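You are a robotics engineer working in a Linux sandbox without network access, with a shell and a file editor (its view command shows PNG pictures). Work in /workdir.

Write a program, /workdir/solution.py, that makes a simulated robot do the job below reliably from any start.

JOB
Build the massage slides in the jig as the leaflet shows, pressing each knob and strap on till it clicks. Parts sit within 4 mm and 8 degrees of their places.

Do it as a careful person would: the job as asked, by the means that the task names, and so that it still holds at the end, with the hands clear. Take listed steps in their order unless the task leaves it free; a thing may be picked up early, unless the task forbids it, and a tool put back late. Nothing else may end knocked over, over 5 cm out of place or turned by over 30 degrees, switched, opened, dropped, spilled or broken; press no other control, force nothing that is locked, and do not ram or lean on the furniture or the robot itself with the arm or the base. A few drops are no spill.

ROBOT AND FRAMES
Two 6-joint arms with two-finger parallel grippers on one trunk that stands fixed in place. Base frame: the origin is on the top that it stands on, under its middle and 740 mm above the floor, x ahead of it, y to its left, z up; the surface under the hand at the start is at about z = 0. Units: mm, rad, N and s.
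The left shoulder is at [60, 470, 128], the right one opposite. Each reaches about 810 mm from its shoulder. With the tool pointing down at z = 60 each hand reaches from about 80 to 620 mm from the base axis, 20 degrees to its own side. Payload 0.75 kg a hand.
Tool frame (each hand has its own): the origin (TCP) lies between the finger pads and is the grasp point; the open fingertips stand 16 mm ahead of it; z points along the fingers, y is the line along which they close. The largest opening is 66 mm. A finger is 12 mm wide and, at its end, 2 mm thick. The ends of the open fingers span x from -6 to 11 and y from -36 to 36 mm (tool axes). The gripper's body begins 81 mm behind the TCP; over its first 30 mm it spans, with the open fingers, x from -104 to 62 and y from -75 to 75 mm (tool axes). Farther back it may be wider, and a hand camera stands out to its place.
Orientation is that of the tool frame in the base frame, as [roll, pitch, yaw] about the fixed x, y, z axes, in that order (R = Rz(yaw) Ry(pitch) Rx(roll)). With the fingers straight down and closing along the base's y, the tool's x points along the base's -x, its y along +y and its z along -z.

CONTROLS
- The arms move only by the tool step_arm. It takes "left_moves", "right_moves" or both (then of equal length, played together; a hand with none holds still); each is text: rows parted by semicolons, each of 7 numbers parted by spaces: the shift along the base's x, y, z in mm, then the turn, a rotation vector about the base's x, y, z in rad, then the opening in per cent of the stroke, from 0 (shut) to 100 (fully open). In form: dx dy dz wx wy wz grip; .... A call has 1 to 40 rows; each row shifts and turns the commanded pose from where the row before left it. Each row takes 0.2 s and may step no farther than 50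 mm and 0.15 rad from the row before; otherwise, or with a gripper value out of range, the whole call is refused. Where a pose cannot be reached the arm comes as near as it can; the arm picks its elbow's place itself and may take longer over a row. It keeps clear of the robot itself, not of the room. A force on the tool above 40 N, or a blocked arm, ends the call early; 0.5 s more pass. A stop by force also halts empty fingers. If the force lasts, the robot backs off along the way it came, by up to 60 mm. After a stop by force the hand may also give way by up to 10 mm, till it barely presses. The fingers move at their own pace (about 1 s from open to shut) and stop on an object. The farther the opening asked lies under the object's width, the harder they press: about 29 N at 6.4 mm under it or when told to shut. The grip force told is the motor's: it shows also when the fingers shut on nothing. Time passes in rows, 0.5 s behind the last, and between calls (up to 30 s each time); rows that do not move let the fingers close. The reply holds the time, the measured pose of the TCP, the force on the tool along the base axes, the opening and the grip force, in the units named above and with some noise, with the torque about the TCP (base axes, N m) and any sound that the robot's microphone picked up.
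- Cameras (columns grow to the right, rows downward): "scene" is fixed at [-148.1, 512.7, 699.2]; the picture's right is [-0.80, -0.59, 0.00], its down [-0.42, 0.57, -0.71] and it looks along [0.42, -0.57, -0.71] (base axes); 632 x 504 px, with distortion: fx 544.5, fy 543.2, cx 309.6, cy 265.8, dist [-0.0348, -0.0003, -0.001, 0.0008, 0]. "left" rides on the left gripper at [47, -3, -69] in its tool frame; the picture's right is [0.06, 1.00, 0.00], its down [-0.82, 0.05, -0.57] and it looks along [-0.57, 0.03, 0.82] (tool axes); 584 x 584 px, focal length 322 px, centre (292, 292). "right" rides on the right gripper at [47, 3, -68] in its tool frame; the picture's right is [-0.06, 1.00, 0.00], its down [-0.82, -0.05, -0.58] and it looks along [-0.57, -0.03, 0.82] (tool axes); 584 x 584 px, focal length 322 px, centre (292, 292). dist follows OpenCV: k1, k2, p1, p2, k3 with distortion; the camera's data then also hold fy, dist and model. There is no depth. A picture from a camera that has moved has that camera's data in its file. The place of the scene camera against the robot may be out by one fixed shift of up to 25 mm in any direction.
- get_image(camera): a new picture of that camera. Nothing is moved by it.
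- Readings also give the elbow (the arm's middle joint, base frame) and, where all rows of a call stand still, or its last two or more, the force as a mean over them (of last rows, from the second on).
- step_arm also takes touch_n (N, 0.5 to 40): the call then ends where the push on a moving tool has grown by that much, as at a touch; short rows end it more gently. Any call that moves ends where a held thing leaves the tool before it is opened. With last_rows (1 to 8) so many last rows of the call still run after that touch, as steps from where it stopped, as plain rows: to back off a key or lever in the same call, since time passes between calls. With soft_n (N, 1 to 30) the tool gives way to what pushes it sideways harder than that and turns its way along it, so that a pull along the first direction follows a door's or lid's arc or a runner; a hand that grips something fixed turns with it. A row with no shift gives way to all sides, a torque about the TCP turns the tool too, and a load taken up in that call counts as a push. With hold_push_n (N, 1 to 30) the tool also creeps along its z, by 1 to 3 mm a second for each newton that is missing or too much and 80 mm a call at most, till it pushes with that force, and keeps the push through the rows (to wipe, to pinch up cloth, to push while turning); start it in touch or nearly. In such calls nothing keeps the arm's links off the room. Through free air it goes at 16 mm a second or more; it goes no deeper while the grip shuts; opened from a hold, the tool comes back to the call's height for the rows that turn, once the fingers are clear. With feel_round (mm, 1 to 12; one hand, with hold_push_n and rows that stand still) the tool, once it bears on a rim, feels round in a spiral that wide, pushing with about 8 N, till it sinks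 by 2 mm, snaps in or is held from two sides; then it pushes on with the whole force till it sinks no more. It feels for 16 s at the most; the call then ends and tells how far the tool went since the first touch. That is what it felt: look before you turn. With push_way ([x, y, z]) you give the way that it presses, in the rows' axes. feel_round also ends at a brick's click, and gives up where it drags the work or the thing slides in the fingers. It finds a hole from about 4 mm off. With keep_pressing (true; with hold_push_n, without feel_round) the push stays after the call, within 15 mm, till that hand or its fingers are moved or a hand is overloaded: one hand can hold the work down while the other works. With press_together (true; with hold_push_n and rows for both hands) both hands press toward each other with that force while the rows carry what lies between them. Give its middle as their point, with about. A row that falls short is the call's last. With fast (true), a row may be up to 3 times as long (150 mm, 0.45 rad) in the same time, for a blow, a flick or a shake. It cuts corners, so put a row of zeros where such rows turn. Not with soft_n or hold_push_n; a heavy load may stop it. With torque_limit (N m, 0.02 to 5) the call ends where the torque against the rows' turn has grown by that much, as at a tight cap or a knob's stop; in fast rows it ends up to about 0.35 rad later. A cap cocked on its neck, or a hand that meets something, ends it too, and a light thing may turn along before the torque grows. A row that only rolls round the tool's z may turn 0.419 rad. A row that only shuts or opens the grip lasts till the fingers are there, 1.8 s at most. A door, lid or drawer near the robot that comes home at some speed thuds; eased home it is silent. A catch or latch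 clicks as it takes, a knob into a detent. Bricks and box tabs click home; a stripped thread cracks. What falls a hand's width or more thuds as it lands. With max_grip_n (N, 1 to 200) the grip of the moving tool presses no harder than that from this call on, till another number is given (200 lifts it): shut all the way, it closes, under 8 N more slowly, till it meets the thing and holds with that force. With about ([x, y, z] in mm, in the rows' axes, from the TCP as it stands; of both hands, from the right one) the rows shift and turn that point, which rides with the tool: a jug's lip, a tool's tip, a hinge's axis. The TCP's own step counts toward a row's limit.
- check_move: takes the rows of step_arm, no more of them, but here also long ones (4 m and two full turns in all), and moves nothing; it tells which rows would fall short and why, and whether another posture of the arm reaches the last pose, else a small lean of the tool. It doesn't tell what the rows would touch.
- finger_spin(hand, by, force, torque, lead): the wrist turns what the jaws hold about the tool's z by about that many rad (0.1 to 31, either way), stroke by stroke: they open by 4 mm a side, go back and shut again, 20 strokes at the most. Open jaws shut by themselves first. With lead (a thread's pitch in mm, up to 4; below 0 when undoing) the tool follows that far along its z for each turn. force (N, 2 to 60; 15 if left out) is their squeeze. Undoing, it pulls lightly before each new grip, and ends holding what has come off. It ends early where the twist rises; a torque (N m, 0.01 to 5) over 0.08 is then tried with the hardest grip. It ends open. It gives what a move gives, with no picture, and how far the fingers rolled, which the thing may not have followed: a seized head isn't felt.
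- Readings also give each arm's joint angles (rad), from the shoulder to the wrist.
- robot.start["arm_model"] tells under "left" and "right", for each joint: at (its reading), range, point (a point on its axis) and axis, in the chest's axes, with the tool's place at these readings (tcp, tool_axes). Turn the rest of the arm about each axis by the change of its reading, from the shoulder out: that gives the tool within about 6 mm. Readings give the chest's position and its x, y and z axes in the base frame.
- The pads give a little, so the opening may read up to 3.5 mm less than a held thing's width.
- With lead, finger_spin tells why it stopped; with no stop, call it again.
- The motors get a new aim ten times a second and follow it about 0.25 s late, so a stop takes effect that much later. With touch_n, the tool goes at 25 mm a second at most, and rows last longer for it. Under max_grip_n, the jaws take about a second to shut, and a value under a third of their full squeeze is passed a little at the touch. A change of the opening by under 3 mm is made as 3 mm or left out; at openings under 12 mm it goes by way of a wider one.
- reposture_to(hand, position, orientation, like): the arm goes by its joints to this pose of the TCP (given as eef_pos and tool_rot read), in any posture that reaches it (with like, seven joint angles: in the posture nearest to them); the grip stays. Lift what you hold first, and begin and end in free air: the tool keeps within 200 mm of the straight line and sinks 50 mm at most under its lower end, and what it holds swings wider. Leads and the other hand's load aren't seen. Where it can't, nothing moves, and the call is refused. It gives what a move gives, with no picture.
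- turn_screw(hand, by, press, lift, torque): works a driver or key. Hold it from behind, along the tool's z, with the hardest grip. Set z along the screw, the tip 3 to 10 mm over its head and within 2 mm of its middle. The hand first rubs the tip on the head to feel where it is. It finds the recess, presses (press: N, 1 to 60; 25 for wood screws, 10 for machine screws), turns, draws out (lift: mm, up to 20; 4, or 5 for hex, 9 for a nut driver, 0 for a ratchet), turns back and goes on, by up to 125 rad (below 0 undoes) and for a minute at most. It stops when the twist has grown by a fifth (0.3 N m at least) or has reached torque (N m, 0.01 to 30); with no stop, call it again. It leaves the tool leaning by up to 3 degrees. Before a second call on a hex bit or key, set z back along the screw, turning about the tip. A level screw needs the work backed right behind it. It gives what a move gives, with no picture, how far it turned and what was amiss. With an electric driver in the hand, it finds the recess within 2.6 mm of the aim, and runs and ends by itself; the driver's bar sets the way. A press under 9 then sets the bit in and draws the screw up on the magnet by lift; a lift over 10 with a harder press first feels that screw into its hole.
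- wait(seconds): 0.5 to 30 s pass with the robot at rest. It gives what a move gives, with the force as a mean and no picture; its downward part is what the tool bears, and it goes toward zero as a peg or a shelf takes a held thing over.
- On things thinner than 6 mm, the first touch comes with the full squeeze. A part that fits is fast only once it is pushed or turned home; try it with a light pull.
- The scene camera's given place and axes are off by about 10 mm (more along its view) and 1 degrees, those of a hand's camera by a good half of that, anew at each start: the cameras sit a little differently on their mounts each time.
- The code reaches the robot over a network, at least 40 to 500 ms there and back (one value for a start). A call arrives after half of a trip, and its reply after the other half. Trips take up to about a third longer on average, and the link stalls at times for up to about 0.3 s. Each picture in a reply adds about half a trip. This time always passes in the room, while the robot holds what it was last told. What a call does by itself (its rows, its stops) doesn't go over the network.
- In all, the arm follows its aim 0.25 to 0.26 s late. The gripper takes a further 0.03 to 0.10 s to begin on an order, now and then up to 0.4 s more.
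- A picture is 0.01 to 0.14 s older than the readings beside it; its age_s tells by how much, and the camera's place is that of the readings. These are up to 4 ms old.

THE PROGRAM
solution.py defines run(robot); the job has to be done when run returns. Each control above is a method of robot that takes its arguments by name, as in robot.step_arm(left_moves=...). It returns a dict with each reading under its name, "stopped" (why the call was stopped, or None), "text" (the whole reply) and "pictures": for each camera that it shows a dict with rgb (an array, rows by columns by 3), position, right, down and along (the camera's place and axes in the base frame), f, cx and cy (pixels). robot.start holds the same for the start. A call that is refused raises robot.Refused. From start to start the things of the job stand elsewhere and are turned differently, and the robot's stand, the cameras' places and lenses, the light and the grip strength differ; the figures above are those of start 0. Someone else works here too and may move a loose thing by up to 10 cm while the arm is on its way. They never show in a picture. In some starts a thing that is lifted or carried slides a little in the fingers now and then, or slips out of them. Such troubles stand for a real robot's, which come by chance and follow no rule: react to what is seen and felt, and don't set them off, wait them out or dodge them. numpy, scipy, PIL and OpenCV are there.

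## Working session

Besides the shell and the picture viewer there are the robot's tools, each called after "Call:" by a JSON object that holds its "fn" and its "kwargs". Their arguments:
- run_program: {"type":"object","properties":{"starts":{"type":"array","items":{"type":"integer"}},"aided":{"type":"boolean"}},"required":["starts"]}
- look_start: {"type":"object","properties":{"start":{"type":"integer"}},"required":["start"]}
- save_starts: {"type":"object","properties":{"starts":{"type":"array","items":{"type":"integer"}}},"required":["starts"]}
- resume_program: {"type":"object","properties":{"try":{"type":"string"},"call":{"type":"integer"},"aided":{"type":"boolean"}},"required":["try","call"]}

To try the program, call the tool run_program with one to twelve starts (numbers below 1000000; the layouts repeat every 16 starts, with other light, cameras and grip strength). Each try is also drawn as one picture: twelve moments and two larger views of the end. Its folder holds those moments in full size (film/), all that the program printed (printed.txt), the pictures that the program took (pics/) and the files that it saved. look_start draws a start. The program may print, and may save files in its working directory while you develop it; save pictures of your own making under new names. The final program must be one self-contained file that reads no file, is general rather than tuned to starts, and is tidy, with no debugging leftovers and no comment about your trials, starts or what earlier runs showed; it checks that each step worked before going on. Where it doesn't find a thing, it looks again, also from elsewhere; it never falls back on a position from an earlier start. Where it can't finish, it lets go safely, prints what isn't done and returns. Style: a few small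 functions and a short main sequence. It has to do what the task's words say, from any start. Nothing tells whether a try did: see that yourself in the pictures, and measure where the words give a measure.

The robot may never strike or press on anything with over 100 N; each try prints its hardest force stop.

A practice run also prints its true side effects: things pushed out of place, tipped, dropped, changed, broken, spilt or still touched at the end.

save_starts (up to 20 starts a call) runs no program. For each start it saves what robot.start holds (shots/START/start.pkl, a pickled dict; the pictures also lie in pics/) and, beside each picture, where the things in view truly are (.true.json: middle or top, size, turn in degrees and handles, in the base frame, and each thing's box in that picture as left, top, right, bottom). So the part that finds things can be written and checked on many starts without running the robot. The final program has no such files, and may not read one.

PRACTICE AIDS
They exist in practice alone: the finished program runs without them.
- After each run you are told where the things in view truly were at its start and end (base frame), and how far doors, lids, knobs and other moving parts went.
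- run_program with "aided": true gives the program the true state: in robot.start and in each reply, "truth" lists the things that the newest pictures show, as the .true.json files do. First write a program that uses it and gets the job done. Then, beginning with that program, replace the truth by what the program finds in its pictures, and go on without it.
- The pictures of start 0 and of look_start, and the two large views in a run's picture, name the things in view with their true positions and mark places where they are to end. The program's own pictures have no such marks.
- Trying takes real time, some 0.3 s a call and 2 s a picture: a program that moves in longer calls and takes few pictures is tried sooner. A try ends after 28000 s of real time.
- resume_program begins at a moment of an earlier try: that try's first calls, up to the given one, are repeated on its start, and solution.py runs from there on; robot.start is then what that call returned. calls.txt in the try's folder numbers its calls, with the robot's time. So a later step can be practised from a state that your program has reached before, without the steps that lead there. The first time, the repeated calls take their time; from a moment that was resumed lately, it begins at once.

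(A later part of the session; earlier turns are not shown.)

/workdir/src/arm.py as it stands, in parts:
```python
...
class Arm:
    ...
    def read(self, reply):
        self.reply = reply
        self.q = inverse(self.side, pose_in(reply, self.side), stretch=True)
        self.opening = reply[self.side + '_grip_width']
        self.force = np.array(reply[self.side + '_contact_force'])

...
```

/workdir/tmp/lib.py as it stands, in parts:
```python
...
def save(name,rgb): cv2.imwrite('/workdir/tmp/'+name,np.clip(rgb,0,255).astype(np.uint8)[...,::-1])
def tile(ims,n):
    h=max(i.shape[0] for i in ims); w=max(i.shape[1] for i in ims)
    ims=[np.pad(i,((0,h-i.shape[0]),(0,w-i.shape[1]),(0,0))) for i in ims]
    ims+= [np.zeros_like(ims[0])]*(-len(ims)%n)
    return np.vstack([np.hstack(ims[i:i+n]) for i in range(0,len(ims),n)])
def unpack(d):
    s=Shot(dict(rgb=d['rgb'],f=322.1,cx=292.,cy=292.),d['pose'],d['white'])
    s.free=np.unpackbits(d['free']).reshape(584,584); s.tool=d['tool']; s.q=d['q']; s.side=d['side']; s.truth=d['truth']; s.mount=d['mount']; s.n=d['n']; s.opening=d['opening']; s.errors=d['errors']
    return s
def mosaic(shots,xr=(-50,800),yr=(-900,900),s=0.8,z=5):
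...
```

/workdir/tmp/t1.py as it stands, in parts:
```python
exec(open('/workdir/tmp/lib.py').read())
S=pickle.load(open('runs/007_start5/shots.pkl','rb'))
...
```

Call:
{"fn": "run_program", "kwargs": {"starts": [4,5,6,7,8,9,10,11,12,13,14,15], "aided": true}}

```text
start 4: the program ran to its end; ended at 131 s after 40 calls; force stops 0; side effects: none; picture: runs/009_start4/film.png
truly, at the start (base frame, mm): left-foot massage sole middle [264.0, 293.0, 15.0], turned -111.0 degrees; right-foot massage sole middle [402.0, -578.0, 15.0], turned -35.0 degrees; large red knob middle [262.0, 77.0, 12.0], turned -97.0 degrees; ribbed green knob middle [310.0, 71.0, 11.0], turned -97.0 degrees; small white knob middle [268.0, 125.0, 11.0], turned -97.0 degrees; ribbed green knob middle [220.0, 130.0, 11.0], turned -97.0 degrees; large red knob middle [167.0, 88.0, 12.0], turned -97.0 degrees; ribbed green knob middle [214.0, 83.0, 11.0], turned -97.0 degrees; large red knob middle [315.0, 119.0, 12.0], turned -97.0 degrees; small white knob middle [172.0, 136.0, 11.0], turned -97.0 degrees; sandal strap middle [480.0, 116.0, 26.0], turned 69.0 degrees; large red knob middle [280.0, -358.0, 12.0], turned -98.0 degrees; ribbed green knob middle [191.0, -297.0, 11.0], turned -98.0 degrees; small white knob middle [185.0, -345.0, 11.0], turned -98.0 degrees; ribbed green knob middle [239.0, -304.0, 11.0], turned -98.0 degrees; large red knob middle [232.0, -351.0, 12.0], turned -98.0 degrees
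truly, at the end (base frame, mm): left-foot massage sole middle [264.0, 293.0, 15.0], turned -111.0 degrees; right-foot massage sole middle [402.0, -578.0, 15.0], turned -35.0 degrees; large red knob middle [262.0, 77.0, 12.0], turned -97.0 degrees; ribbed green knob middle [310.0, 71.0, 11.0], turned -97.0 degrees; small white knob middle [268.0, 125.0, 11.0], turned -97.0 degrees; ribbed green knob middle [220.0, 130.0, 11.0], turned -97.0 degrees; large red knob middle [167.0, 88.0, 12.0], turned -97.0 degrees; ribbed green knob middle [214.0, 83.0, 11.0], turned -97.0 degrees; large red knob middle [315.0, 119.0, 12.0], turned -97.0 degrees; small white knob middle [172.0, 136.0, 11.0], turned -97.0 degrees; sandal strap middle [480.0, 116.0, 26.0], turned 69.0 degrees; large red knob middle [280.0, -358.0, 12.0], turned -98.0 degrees; ribbed green knob middle [191.0, -297.0, 11.0], turned -98.0 degrees; small white knob middle [185.0, -345.0, 11.0], turned -98.0 degrees; ribbed green knob middle [239.0, -304.0, 11.0], turned -98.0 degrees; large red knob middle [232.0, -351.0, 12.0], turned -98.0 degrees
left True [-3.98  7.98  2.09] [-0.16 -0.08 -0.44] [0.73 0.69 0.62]
right True [-0.4  -5.05 11.51] [-0.16 -0.    0.09] [0.83 0.82 0.74]

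start 5: the program ran to its end; ended at 114 s after 36 calls; force stops 0; side effects: none; picture: runs/009_start5/film.png
truly, at the start (base frame, mm): left-foot massage sole middle [296.0, 90.0, 15.0], turned -69.0 degrees; right-foot massage sole middle [218.0, -741.0, 15.0], turned 35.0 degrees; large red knob middle [266.0, -117.0, 12.0], turned -84.0 degrees; ribbed green knob middle [314.0, -112.0, 11.0], turned -84.0 degrees; small white knob middle [261.0, -69.0, 11.0], turned -84.0 degrees; ribbed green knob middle [213.0, -75.0, 11.0], turned -84.0 degrees; large red knob middle [171.0, -128.0, 12.0], turned -84.0 degrees; ribbed green knob middle [218.0, -122.0, 11.0], turned -84.0 degrees; large red knob middle [309.0, -64.0, 12.0], turned -84.0 degrees; small white knob middle [165.0, -80.0, 11.0], turned -84.0 degrees; sandal strap middle [546.0, 51.0, 26.0], turned 91.0 degrees; large red knob middle [348.0, -527.0, 12.0], turned -91.0 degrees; ribbed green knob middle [253.0, -477.0, 11.0], turned -91.0 degrees; small white knob middle [252.0, -525.0, 11.0], turned -91.0 degrees; ribbed green knob middle [301.0, -478.0, 11.0], turned -91.0 degrees; large red knob middle [300.0, -526.0, 12.0], turned -91.0 degrees
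truly, at the end (base frame, mm): left-foot massage sole middle [296.0, 90.0, 15.0], turned -69.0 degrees; right-foot massage sole middle [218.0, -741.0, 15.0], turned 35.0 degrees; large red knob middle [266.0, -117.0, 12.0], turned -84.0 degrees; ribbed green knob middle [314.0, -112.0, 11.0], turned -84.0 degrees; small white knob middle [261.0, -69.0, 11.0], turned -84.0 degrees; ribbed green knob middle [213.0, -75.0, 11.0], turned -84.0 degrees; large red knob middle [171.0, -128.0, 12.0], turned -84.0 degrees; ribbed green knob middle [218.0, -122.0, 11.0], turned -84.0 degrees; large red knob middle [309.0, -64.0, 12.0], turned -84.0 degrees; small white knob middle [165.0, -80.0, 11.0], turned -84.0 degrees; sandal strap middle [546.0, 51.0, 26.0], turned 91.0 degrees; large red knob middle [348.0, -527.0, 12.0], turned -91.0 degrees; ribbed green knob middle [253.0, -477.0, 11.0], turned -91.0 degrees; small white knob middle [252.0, -525.0, 11.0], turned -91.0 degrees; ribbed green knob middle [301.0, -478.0, 11.0], turned -91.0 degrees; large red knob middle [300.0, -526.0, 12.0], turned -91.0 degrees
left True [-3.75 -0.1  -7.94] [-0.07  0.13 -0.01] [0.89 0.86 0.79]
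right True [-4.9  -5.57 14.64] [ 0.03 -0.16 -0.69] [0.92 0.93 0.88]

start 6: the program ran to its end; ended at 132 s after 41 calls; force stops 0; side effects: none; picture: runs/009_start6/film.png
truly, at the start (base frame, mm): left-foot massage sole middle [386.0, 217.0, 15.0], turned -34.0 degrees; right-foot massage sole middle [245.0, -644.0, 15.0], turned 79.0 degrees; large red knob middle [299.0, -21.0, 12.0], turned -88.0 degrees; ribbed green knob middle [347.0, -18.0, 11.0], turned -88.0 degrees; small white knob middle [297.0, 27.0, 11.0], turned -88.0 degrees; ribbed green knob middle [249.0, 25.0, 11.0], turned -88.0 degrees; large red knob middle [203.0, -25.0, 12.0], turned -88.0 degrees; ribbed green knob middle [251.0, -23.0, 11.0], turned -88.0 degrees; large red knob middle [345.0, 30.0, 12.0], turned -88.0 degrees; small white knob middle [201.0, 23.0, 11.0], turned -88.0 degrees; sandal strap middle [571.0, 166.0, 26.0], turned 156.0 degrees; large red knob middle [343.0, -422.0, 12.0], turned -83.0 degrees; ribbed green knob middle [242.0, -386.0, 11.0], turned -83.0 degrees; small white knob middle [247.0, -434.0, 11.0], turned -83.0 degrees; ribbed green knob middle [289.0, -380.0, 11.0], turned -83.0 degrees; large red knob middle [295.0, -428.0, 12.0], turned -83.0 degrees
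truly, at the end (base frame, mm): left-foot massage sole middle [386.0, 217.0, 15.0], turned -34.0 degrees; right-foot massage sole middle [245.0, -644.0, 15.0], turned 79.0 degrees; large red knob middle [299.0, -21.0, 12.0], turned -88.0 degrees; ribbed green knob middle [347.0, -18.0, 11.0], turned -88.0 degrees; small white knob middle [297.0, 27.0, 11.0], turned -88.0 degrees; ribbed green knob middle [249.0, 25.0, 11.0], turned -88.0 degrees; large red knob middle [203.0, -25.0, 12.0], turned -88.0 degrees; ribbed green knob middle [251.0, -23.0, 11.0], turned -88.0 degrees; large red knob middle [345.0, 30.0, 12.0], turned -88.0 degrees; small white knob middle [201.0, 23.0, 11.0], turned -88.0 degrees; sandal strap middle [571.0, 166.0, 26.0], turned 156.0 degrees; large red knob middle [343.0, -422.0, 12.0], turned -83.0 degrees; ribbed green knob middle [242.0, -386.0, 11.0], turned -83.0 degrees; small white knob middle [247.0, -434.0, 11.0], turned -83.0 degrees; ribbed green knob middle [289.0, -380.0, 11.0], turned -83.0 degrees; large red knob middle [295.0, -428.0, 12.0], turned -83.0 degrees
left True [ 4.48 -8.38 10.35] [-0.23  0.47  0.45] [0.8  0.78 0.67]
right True [-0.58  3.13 -8.33] [ 0.05 -0.2   0.37] [0.91 0.83 0.69]

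start 7: the program ran to its end; ended at 122 s after 41 calls; force stops 0; side effects: none; picture: runs/009_start7/film.png
truly, at the start (base frame, mm): left-foot massage sole middle [263.0, 324.0, 15.0], turned -98.0 degrees; right-foot massage sole middle [331.0, -553.0, 15.0], turned 9.0 degrees; large red knob middle [371.0, 120.0, 12.0], turned -99.0 degrees; ribbed green knob middle [418.0, 112.0, 11.0], turned -99.0 degrees; small white knob middle [379.0, 167.0, 11.0], turned -99.0 degrees; ribbed green knob middle [331.0, 175.0, 11.0], turned -99.0 degrees; large red knob middle [276.0, 135.0, 12.0], turned -99.0 degrees; ribbed green knob middle [323.0, 128.0, 11.0], turned -99.0 degrees; large red knob middle [426.0, 159.0, 12.0], turned -99.0 degrees; small white knob middle [284.0, 183.0, 11.0], turned -99.0 degrees; sandal strap middle [548.0, 177.0, 26.0], turned -1.0 degrees; large red knob middle [297.0, -332.0, 12.0], turned -92.0 degrees; ribbed green knob middle [203.0, -281.0, 11.0], turned -92.0 degrees; small white knob middle [201.0, -329.0, 11.0], turned -92.0 degrees; ribbed green knob middle [251.0, -283.0, 11.0], turned -92.0 degrees; large red knob middle [249.0, -331.0, 12.0], turned -92.0 degrees
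truly, at the end (base frame, mm): left-foot massage sole middle [263.0, 324.0, 15.0], turned -98.0 degrees; right-foot massage sole middle [331.0, -553.0, 15.0], turned 9.0 degrees; large red knob middle [371.0, 120.0, 12.0], turned -99.0 degrees; ribbed green knob middle [418.0, 112.0, 11.0], turned -99.0 degrees; small white knob middle [379.0, 167.0, 11.0], turned -99.0 degrees; ribbed green knob middle [331.0, 175.0, 11.0], turned -99.0 degrees; large red knob middle [276.0, 135.0, 12.0], turned -99.0 degrees; ribbed green knob middle [323.0, 128.0, 11.0], turned -99.0 degrees; large red knob middle [426.0, 159.0, 12.0], turned -99.0 degrees; small white knob middle [284.0, 183.0, 11.0], turned -99.0 degrees; sandal strap middle [548.0, 177.0, 26.0], turned -1.0 degrees; large red knob middle [297.0, -332.0, 12.0], turned -92.0 degrees; ribbed green knob middle [203.0, -281.0, 11.0], turned -92.0 degrees; small white knob middle [201.0, -329.0, 11.0], turned -92.0 degrees; ribbed green knob middle [251.0, -283.0, 11.0], turned -92.0 degrees; large red knob middle [249.0, -331.0, 12.0], turned -92.0 degrees
left True [ -4.6   -4.27 -15.77] [-0.1  -0.23 -0.36] [1.09 1.11 1.04]
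right True [ 2.   -2.49 -8.55] [-0.24 -0.27 -0.21] [0.97 1.02 0.99]

start 8: the program ran to its end; ended at 121 s after 41 calls; force stops 0; side effects: none; picture: runs/009_start8/film.png
truly, at the start (base frame, mm): left-foot massage sole middle [514.0, 287.0, 15.0], turned 89.0 degrees; right-foot massage sole middle [364.0, -564.0, 15.0], turned -15.0 degrees; large red knob middle [260.0, 78.0, 12.0], turned -99.0 degrees; ribbed green knob middle [308.0, 70.0, 11.0], turned -99.0 degrees; small white knob middle [268.0, 125.0, 11.0], turned -99.0 degrees; ribbed green knob middle [221.0, 133.0, 11.0], turned -99.0 degrees; large red knob middle [166.0, 94.0, 12.0], turned -99.0 degrees; ribbed green knob middle [213.0, 86.0, 11.0], turned -99.0 degrees; large red knob middle [316.0, 118.0, 12.0], turned -99.0 degrees; small white knob middle [173.0, 141.0, 11.0], turned -99.0 degrees; sandal strap middle [431.0, 94.0, 26.0], turned 118.0 degrees; large red knob middle [312.0, -328.0, 12.0], turned -88.0 degrees; ribbed green knob middle [214.0, -284.0, 11.0], turned -88.0 degrees; small white knob middle [216.0, -332.0, 11.0], turned -88.0 degrees; ribbed green knob middle [262.0, -282.0, 11.0], turned -88.0 degrees; large red knob middle [264.0, -330.0, 12.0], turned -88.0 degrees
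truly, at the end (base frame, mm): left-foot massage sole middle [514.0, 287.0, 15.0], turned 89.0 degrees; right-foot massage sole middle [364.0, -564.0, 15.0], turned -15.0 degrees; large red knob middle [260.0, 78.0, 12.0], turned -99.0 degrees; ribbed green knob middle [308.0, 70.0, 11.0], turned -99.0 degrees; small white knob middle [268.0, 125.0, 11.0], turned -99.0 degrees; ribbed green knob middle [221.0, 133.0, 11.0], turned -99.0 degrees; large red knob middle [166.0, 94.0, 12.0], turned -99.0 degrees; ribbed green knob middle [213.0, 86.0, 11.0], turned -99.0 degrees; large red knob middle [316.0, 118.0, 12.0], turned -99.0 degrees; small white knob middle [173.0, 141.0, 11.0], turned -99.0 degrees; sandal strap middle [431.0, 94.0, 26.0], turned 118.0 degrees; large red knob middle [312.0, -328.0, 12.0], turned -88.0 degrees; ribbed green knob middle [214.0, -284.0, 11.0], turned -88.0 degrees; small white knob middle [216.0, -332.0, 11.0], turned -88.0 degrees; ribbed green knob middle [262.0, -282.0, 11.0], turned -88.0 degrees; large red knob middle [264.0, -330.0, 12.0], turned -88.0 degrees
left True [ 3.29  2.5  -4.04] [-0.09  0.06  0.67] [1.29 1.19 1.04]
right True [-1.36 -0.5   5.61] [-0.24  0.12  0.69] [1.14 1.01 0.87]

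start 9: the program ran to its end; ended at 127 s after 40 calls; force stops 0; side effects: none; picture: runs/009_start9/film.png
truly, at the start (base frame, mm): left-foot massage sole middle [350.0, 450.0, 15.0], turned 58.0 degrees; right-foot massage sole middle [272.0, -390.0, 15.0], turned 63.0 degrees; large red knob middle [246.0, 175.0, 12.0], turned -94.0 degrees; ribbed green knob middle [294.0, 171.0, 11.0], turned -94.0 degrees; small white knob middle [250.0, 223.0, 11.0], turned -94.0 degrees; ribbed green knob middle [202.0, 226.0, 11.0], turned -94.0 degrees; large red knob middle [150.0, 182.0, 12.0], turned -94.0 degrees; ribbed green knob middle [198.0, 178.0, 11.0], turned -94.0 degrees; large red knob middle [298.0, 219.0, 12.0], turned -94.0 degrees; small white knob middle [154.0, 230.0, 11.0], turned -94.0 degrees; sandal strap middle [482.0, 266.0, 26.0], turned 173.0 degrees; large red knob middle [354.0, -226.0, 12.0], turned -93.0 degrees; ribbed green knob middle [261.0, -173.0, 11.0], turned -93.0 degrees; small white knob middle [258.0, -221.0, 11.0], turned -93.0 degrees; ribbed green knob middle [308.0, -176.0, 11.0], turned -93.0 degrees; large red knob middle [306.0, -224.0, 12.0], turned -93.0 degrees
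truly, at the end (base frame, mm): left-foot massage sole middle [350.0, 450.0, 15.0], turned 58.0 degrees; right-foot massage sole middle [272.0, -390.0, 15.0], turned 63.0 degrees; large red knob middle [246.0, 175.0, 12.0], turned -94.0 degrees; ribbed green knob middle [294.0, 171.0, 11.0], turned -94.0 degrees; small white knob middle [250.0, 223.0, 11.0], turned -94.0 degrees; ribbed green knob middle [202.0, 226.0, 11.0], turned -94.0 degrees; large red knob middle [150.0, 182.0, 12.0], turned -94.0 degrees; ribbed green knob middle [198.0, 178.0, 11.0], turned -94.0 degrees; large red knob middle [298.0, 219.0, 12.0], turned -94.0 degrees; small white knob middle [154.0, 230.0, 11.0], turned -94.0 degrees; sandal strap middle [482.0, 266.0, 26.0], turned 173.0 degrees; large red knob middle [354.0, -226.0, 12.0], turned -93.0 degrees; ribbed green knob middle [261.0, -173.0, 11.0], turned -93.0 degrees; small white knob middle [258.0, -221.0, 11.0], turned -93.0 degrees; ribbed green knob middle [308.0, -176.0, 11.0], turned -93.0 degrees; large red knob middle [306.0, -224.0, 12.0], turned -93.0 degrees
left True [-6.61 -1.19 -2.19] [-0.15 -0.12 -0.08] [1.12 1.02 0.93]
right True [ 8.21  2.54 -1.94] [-0.05 -0.32  0.3 ] [1.02 0.96 0.87]

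start 10: the program ran to its end; ended at 126 s after 39 calls; force stops 0; side effects: none; picture: runs/009_start10/film.png
truly, at the start (base frame, mm): left-foot massage sole middle [234.0, 324.0, 15.0], turned -169.0 degrees; right-foot massage sole middle [347.0, -460.0, 15.0], turned 96.0 degrees; large red knob middle [327.0, 74.0, 12.0], turned -90.0 degrees; ribbed green knob middle [375.0, 74.0, 11.0], turned -90.0 degrees; small white knob middle [327.0, 122.0, 11.0], turned -90.0 degrees; ribbed green knob middle [279.0, 122.0, 11.0], turned -90.0 degrees; large red knob middle [231.0, 75.0, 12.0], turned -90.0 degrees; ribbed green knob middle [279.0, 74.0, 11.0], turned -90.0 degrees; large red knob middle [375.0, 122.0, 12.0], turned -90.0 degrees; small white knob middle [231.0, 123.0, 11.0], turned -90.0 degrees; sandal strap middle [462.0, 232.0, 26.0], turned 179.0 degrees; large red knob middle [283.0, -322.0, 12.0], turned -86.0 degrees; ribbed green knob middle [184.0, -280.0, 11.0], turned -86.0 degrees; small white knob middle [188.0, -328.0, 11.0], turned -86.0 degrees; ribbed green knob middle [232.0, -277.0, 11.0], turned -86.0 degrees; large red knob middle [235.0, -325.0, 12.0], turned -86.0 degrees
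truly, at the end (base frame, mm): left-foot massage sole middle [234.0, 324.0, 15.0], turned -169.0 degrees; right-foot massage sole middle [347.0, -460.0, 15.0], turned 96.0 degrees; large red knob middle [327.0, 74.0, 12.0], turned -90.0 degrees; ribbed green knob middle [375.0, 74.0, 11.0], turned -90.0 degrees; small white knob middle [327.0, 122.0, 11.0], turned -90.0 degrees; ribbed green knob middle [279.0, 122.0, 11.0], turned -90.0 degrees; large red knob middle [231.0, 75.0, 12.0], turned -90.0 degrees; ribbed green knob middle [279.0, 74.0, 11.0], turned -90.0 degrees; large red knob middle [375.0, 122.0, 12.0], turned -90.0 degrees; small white knob middle [231.0, 123.0, 11.0], turned -90.0 degrees; sandal strap middle [462.0, 232.0, 26.0], turned 179.0 degrees; large red knob middle [283.0, -322.0, 12.0], turned -86.0 degrees; ribbed green knob middle [184.0, -280.0, 11.0], turned -86.0 degrees; small white knob middle [188.0, -328.0, 11.0], turned -86.0 degrees; ribbed green knob middle [232.0, -277.0, 11.0], turned -86.0 degrees; large red knob middle [235.0, -325.0, 12.0], turned -86.0 degrees
left True [ 2.13  5.6  -8.99] [-0.15  0.25 -0.6 ] [0.85 0.82 0.74]
right True [ 7.47 -3.18  0.26] [ 0.04 -0.27  0.32] [0.84 0.81 0.71]

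start 11: the program ran to its end; ended at 119 s after 41 calls; force stops 0; side effects: none; picture: runs/009_start11/film.png
truly, at the start (base frame, mm): left-foot massage sole middle [235.0, 293.0, 15.0], turned -79.0 degrees; right-foot massage sole middle [332.0, -589.0, 15.0], turned -18.0 degrees; large red knob middle [316.0, 103.0, 12.0], turned -87.0 degrees; ribbed green knob middle [364.0, 105.0, 11.0], turned -87.0 degrees; small white knob middle [313.0, 151.0, 11.0], turned -87.0 degrees; ribbed green knob middle [265.0, 148.0, 11.0], turned -87.0 degrees; large red knob middle [220.0, 97.0, 12.0], turned -87.0 degrees; ribbed green knob middle [268.0, 100.0, 11.0], turned -87.0 degrees; large red knob middle [361.0, 153.0, 12.0], turned -87.0 degrees; small white knob middle [218.0, 145.0, 11.0], turned -87.0 degrees; sandal strap middle [460.0, 242.0, 26.0], turned 92.0 degrees; large red knob middle [305.0, -361.0, 12.0], turned -81.0 degrees; ribbed green knob middle [202.0, -329.0, 11.0], turned -81.0 degrees; small white knob middle [210.0, -376.0, 11.0], turned -81.0 degrees; ribbed green knob middle [250.0, -321.0, 11.0], turned -81.0 degrees; large red knob middle [257.0, -368.0, 12.0], turned -81.0 degrees
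truly, at the end (base frame, mm): left-foot massage sole middle [235.0, 293.0, 15.0], turned -79.0 degrees; right-foot massage sole middle [332.0, -589.0, 15.0], turned -18.0 degrees; large red knob middle [316.0, 103.0, 12.0], turned -87.0 degrees; ribbed green knob middle [364.0, 105.0, 11.0], turned -87.0 degrees; small white knob middle [313.0, 151.0, 11.0], turned -87.0 degrees; ribbed green knob middle [265.0, 148.0, 11.0], turned -87.0 degrees; large red knob middle [220.0, 97.0, 12.0], turned -87.0 degrees; ribbed green knob middle [268.0, 100.0, 11.0], turned -87.0 degrees; large red knob middle [361.0, 153.0, 12.0], turned -87.0 degrees; small white knob middle [218.0, 145.0, 11.0], turned -87.0 degrees; sandal strap middle [460.0, 242.0, 26.0], turned 92.0 degrees; large red knob middle [305.0, -361.0, 12.0], turned -81.0 degrees; ribbed green knob middle [202.0, -329.0, 11.0], turned -81.0 degrees; small white knob middle [210.0, -376.0, 11.0], turned -81.0 degrees; ribbed green knob middle [250.0, -321.0, 11.0], turned -81.0 degrees; large red knob middle [257.0, -368.0, 12.0], turned -81.0 degrees
left True [  4.69   3.1  -12.63] [ 0.03 -0.09  0.09] [0.88 0.84 0.77]
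right True [ 0.7   2.89 -5.1 ] [ 0.04  0.09 -0.35] [0.83 0.79 0.74]

start 12: the program ran to its end; ended at 115 s after 40 calls; force stops 0; side effects: none; picture: runs/009_start12/film.png
truly, at the start (base frame, mm): left-foot massage sole middle [327.0, 231.0, 15.0], turned 47.0 degrees; right-foot massage sole middle [183.0, -601.0, 15.0], turned -81.0 degrees; large red knob middle [378.0, -3.0, 12.0], turned -93.0 degrees; ribbed green knob middle [426.0, -5.0, 11.0], turned -93.0 degrees; small white knob middle [380.0, 45.0, 11.0], turned -93.0 degrees; ribbed green knob middle [332.0, 48.0, 11.0], turned -93.0 degrees; large red knob middle [282.0, 2.0, 12.0], turned -93.0 degrees; ribbed green knob middle [330.0, 0.0, 11.0], turned -93.0 degrees; large red knob middle [428.0, 43.0, 12.0], turned -93.0 degrees; small white knob middle [284.0, 50.0, 11.0], turned -93.0 degrees; sandal strap middle [558.0, 98.0, 26.0], turned -71.0 degrees; large red knob middle [320.0, -424.0, 12.0], turned -95.0 degrees; ribbed green knob middle [228.0, -368.0, 11.0], turned -95.0 degrees; small white knob middle [224.0, -416.0, 11.0], turned -95.0 degrees; ribbed green knob middle [276.0, -372.0, 11.0], turned -95.0 degrees; large red knob middle [272.0, -420.0, 12.0], turned -95.0 degrees
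truly, at the end (base frame, mm): left-foot massage sole middle [327.0, 231.0, 15.0], turned 47.0 degrees; right-foot massage sole middle [183.0, -601.0, 15.0], turned -81.0 degrees; large red knob middle [378.0, -3.0, 12.0], turned -93.0 degrees; ribbed green knob middle [426.0, -5.0, 11.0], turned -93.0 degrees; small white knob middle [380.0, 45.0, 11.0], turned -93.0 degrees; ribbed green knob middle [332.0, 48.0, 11.0], turned -93.0 degrees; large red knob middle [282.0, 2.0, 12.0], turned -93.0 degrees; ribbed green knob middle [330.0, 0.0, 11.0], turned -93.0 degrees; large red knob middle [428.0, 43.0, 12.0], turned -93.0 degrees; small white knob middle [284.0, 50.0, 11.0], turned -93.0 degrees; sandal strap middle [558.0, 98.0, 26.0], turned -71.0 degrees; large red knob middle [320.0, -424.0, 12.0], turned -95.0 degrees; ribbed green knob middle [228.0, -368.0, 11.0], turned -95.0 degrees; small white knob middle [224.0, -416.0, 11.0], turned -95.0 degrees; ribbed green knob middle [276.0, -372.0, 11.0], turned -95.0 degrees; large red knob middle [272.0, -420.0, 12.0], turned -95.0 degrees
left True [-8.01 -4.32 -7.06] [ 0.09 -0.13 -0.25] [1.21 1.15 1.03]
right True [ 6.37 -5.    3.17] [-0.19 -0.37 -0.12] [1.16 1.07 0.93]

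start 13: the program ran to its end; ended at 125 s after 40 calls; force stops 0; side effects: none; picture: runs/009_start13/film.png
truly, at the start (base frame, mm): left-foot massage sole middle [179.0, 201.0, 15.0], turned 115.0 degrees; right-foot massage sole middle [372.0, -615.0, 15.0], turned -50.0 degrees; large red knob middle [258.0, -9.0, 12.0], turned -79.0 degrees; ribbed green knob middle [305.0, 0.0, 11.0], turned -79.0 degrees; small white knob middle [249.0, 38.0, 11.0], turned -79.0 degrees; ribbed green knob middle [202.0, 28.0, 11.0], turned -79.0 degrees; large red knob middle [164.0, -28.0, 12.0], turned -79.0 degrees; ribbed green knob middle [211.0, -19.0, 11.0], turned -79.0 degrees; large red knob middle [296.0, 47.0, 12.0], turned -79.0 degrees; small white knob middle [155.0, 19.0, 11.0], turned -79.0 degrees; sandal strap middle [407.0, 192.0, 26.0], turned -124.0 degrees; large red knob middle [372.0, -434.0, 12.0], turned -96.0 degrees; ribbed green knob middle [281.0, -377.0, 11.0], turned -96.0 degrees; small white knob middle [276.0, -425.0, 11.0], turned -96.0 degrees; ribbed green knob middle [329.0, -382.0, 11.0], turned -96.0 degrees; large red knob middle [324.0, -429.0, 12.0], turned -96.0 degrees
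truly, at the end (base frame, mm): left-foot massage sole middle [179.0, 201.0, 15.0], turned 115.0 degrees; right-foot massage sole middle [372.0, -615.0, 15.0], turned -50.0 degrees; large red knob middle [258.0, -9.0, 12.0], turned -79.0 degrees; ribbed green knob middle [305.0, 0.0, 11.0], turned -79.0 degrees; small white knob middle [249.0, 38.0, 11.0], turned -79.0 degrees; ribbed green knob middle [202.0, 28.0, 11.0], turned -79.0 degrees; large red knob middle [164.0, -28.0, 12.0], turned -79.0 degrees; ribbed green knob middle [211.0, -19.0, 11.0], turned -79.0 degrees; large red knob middle [296.0, 47.0, 12.0], turned -79.0 degrees; small white knob middle [155.0, 19.0, 11.0], turned -79.0 degrees; sandal strap middle [407.0, 192.0, 26.0], turned -124.0 degrees; large red knob middle [372.0, -434.0, 12.0], turned -96.0 degrees; ribbed green knob middle [281.0, -377.0, 11.0], turned -96.0 degrees; small white knob middle [276.0, -425.0, 11.0], turned -96.0 degrees; ribbed green knob middle [329.0, -382.0, 11.0], turned -96.0 degrees; large red knob middle [324.0, -429.0, 12.0], turned -96.0 degrees
left True [-0.71  1.97 -5.53] [-0.06  0.59  0.02] [1.01 1.04 0.97]
right True [-1.24  3.29 -0.95] [-0.15 -0.28  0.46] [1.28 1.24 1.12]

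start 14: the program ran to its end; ended at 108 s after 36 calls; force stops 0; side effects: none; picture: runs/009_start14/film.png
truly, at the start (base frame, mm): left-foot massage sole middle [409.0, 108.0, 15.0], turned -82.0 degrees; right-foot massage sole middle [205.0, -749.0, 15.0], turned -139.0 degrees; large red knob middle [330.0, -87.0, 12.0], turned -82.0 degrees; ribbed green knob middle [378.0, -80.0, 11.0], turned -82.0 degrees; small white knob middle [324.0, -39.0, 11.0], turned -82.0 degrees; ribbed green knob middle [276.0, -45.0, 11.0], turned -82.0 degrees; large red knob middle [235.0, -99.0, 12.0], turned -82.0 degrees; ribbed green knob middle [283.0, -93.0, 11.0], turned -82.0 degrees; large red knob middle [371.0, -33.0, 12.0], turned -82.0 degrees; small white knob middle [229.0, -51.0, 11.0], turned -82.0 degrees; sandal strap middle [561.0, -22.0, 26.0], turned 80.0 degrees; large red knob middle [319.0, -547.0, 12.0], turned -95.0 degrees; ribbed green knob middle [228.0, -490.0, 11.0], turned -95.0 degrees; small white knob middle [223.0, -538.0, 11.0], turned -95.0 degrees; ribbed green knob middle [275.0, -495.0, 11.0], turned -95.0 degrees; large red knob middle [271.0, -542.0, 12.0], turned -95.0 degrees
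truly, at the end (base frame, mm): left-foot massage sole middle [409.0, 108.0, 15.0], turned -82.0 degrees; right-foot massage sole middle [205.0, -749.0, 15.0], turned -139.0 degrees; large red knob middle [330.0, -87.0, 12.0], turned -82.0 degrees; ribbed green knob middle [378.0, -80.0, 11.0], turned -82.0 degrees; small white knob middle [324.0, -39.0, 11.0], turned -82.0 degrees; ribbed green knob middle [276.0, -45.0, 11.0], turned -82.0 degrees; large red knob middle [235.0, -99.0, 12.0], turned -82.0 degrees; ribbed green knob middle [283.0, -93.0, 11.0], turned -82.0 degrees; large red knob middle [371.0, -33.0, 12.0], turned -82.0 degrees; small white knob middle [229.0, -51.0, 11.0], turned -82.0 degrees; sandal strap middle [561.0, -22.0, 26.0], turned 80.0 degrees; large red knob middle [319.0, -547.0, 12.0], turned -95.0 degrees; ribbed green knob middle [228.0, -490.0, 11.0], turned -95.0 degrees; small white knob middle [223.0, -538.0, 11.0], turned -95.0 degrees; ribbed green knob middle [275.0, -495.0, 11.0], turned -95.0 degrees; large red knob middle [271.0, -542.0, 12.0], turned -95.0 degrees
left True [6.49 0.83 3.46] [ 0.09  0.26 -0.3 ] [1.02 0.98 0.91]
right True [1.31 2.44 6.24] [ 0.16  0.04 -0.23] [0.89 0.87 0.83]

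start 15: the program ran to its end; ended at 115 s after 40 calls; force stops 0; side effects: none; picture: runs/009_start15/film.png
truly, at the start (base frame, mm): left-foot massage sole middle [339.0, 378.0, 15.0], turned -97.0 degrees; right-foot massage sole middle [348.0, -432.0, 15.0], turned 89.0 degrees; large red knob middle [316.0, 180.0, 12.0], turned -85.0 degrees; ribbed green knob middle [364.0, 184.0, 11.0], turned -85.0 degrees; small white knob middle [312.0, 228.0, 11.0], turned -85.0 degrees; ribbed green knob middle [264.0, 224.0, 11.0], turned -85.0 degrees; large red knob middle [220.0, 172.0, 12.0], turned -85.0 degrees; ribbed green knob middle [268.0, 176.0, 11.0], turned -85.0 degrees; large red knob middle [360.0, 232.0, 12.0], turned -85.0 degrees; small white knob middle [216.0, 220.0, 11.0], turned -85.0 degrees; sandal strap middle [451.0, 162.0, 26.0], turned 2.0 degrees; large red knob middle [319.0, -231.0, 12.0], turned -76.0 degrees; ribbed green knob middle [214.0, -207.0, 11.0], turned -76.0 degrees; small white knob middle [226.0, -254.0, 11.0], turned -76.0 degrees; ribbed green knob middle [261.0, -196.0, 11.0], turned -76.0 degrees; large red knob middle [273.0, -242.0, 12.0], turned -76.0 degrees
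truly, at the end (base frame, mm): left-foot massage sole middle [339.0, 378.0, 15.0], turned -97.0 degrees; right-foot massage sole middle [348.0, -432.0, 15.0], turned 89.0 degrees; large red knob middle [316.0, 180.0, 12.0], turned -85.0 degrees; ribbed green knob middle [364.0, 184.0, 11.0], turned -85.0 degrees; small white knob middle [312.0, 228.0, 11.0], turned -85.0 degrees; ribbed green knob middle [264.0, 224.0, 11.0], turned -85.0 degrees; large red knob middle [220.0, 172.0, 12.0], turned -85.0 degrees; ribbed green knob middle [268.0, 176.0, 11.0], turned -85.0 degrees; large red knob middle [360.0, 232.0, 12.0], turned -85.0 degrees; small white knob middle [216.0, 220.0, 11.0], turned -85.0 degrees; sandal strap middle [451.0, 162.0, 26.0], turned 2.0 degrees; large red knob middle [319.0, -231.0, 12.0], turned -76.0 degrees; ribbed green knob middle [214.0, -207.0, 11.0], turned -76.0 degrees; small white knob middle [226.0, -254.0, 11.0], turned -76.0 degrees; ribbed green knob middle [261.0, -196.0, 11.0], turned -76.0 degrees; large red knob middle [273.0, -242.0, 12.0], turned -76.0 degrees
left True [-6.49 -1.77  4.41] [-0.1   0.33  0.19] [0.87 0.89 0.8 ]
right True [-5.03  2.21  2.87] [-0.15  0.55 -0.3 ] [0.99 0.93 0.83]
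```

```bash
cd /workdir && cat >> tmp/lib.py <<'EOF'
def survey(n): return [unpack(d) for d in pickle.load(open('/workdir/runs/%s_start%d/shots.pkl'%('008' if n<4 else '009',n),'rb'))]
EOF
cat > tmp/t2.py <<'EOF'
exec(open('/workdir/tmp/lib.py').read())
ims=[]
for n in range(16):
    m=mosaic(survey(n),xr=(0,800),yr=(-900,650),s=0.42).astype(np.uint8).copy(); cv2.putText(m,str(n),(10,25),0,.8,(255,255,0),2); ims.append(m)
save('a.png',tile(ims,3))
save('b.png',tile([cv2.resize(s.rgb,None,fx=.6,fy=.6) for s in survey(0)],5))
EOF
python3 tmp/t2.py
```

```text
(no output)
```

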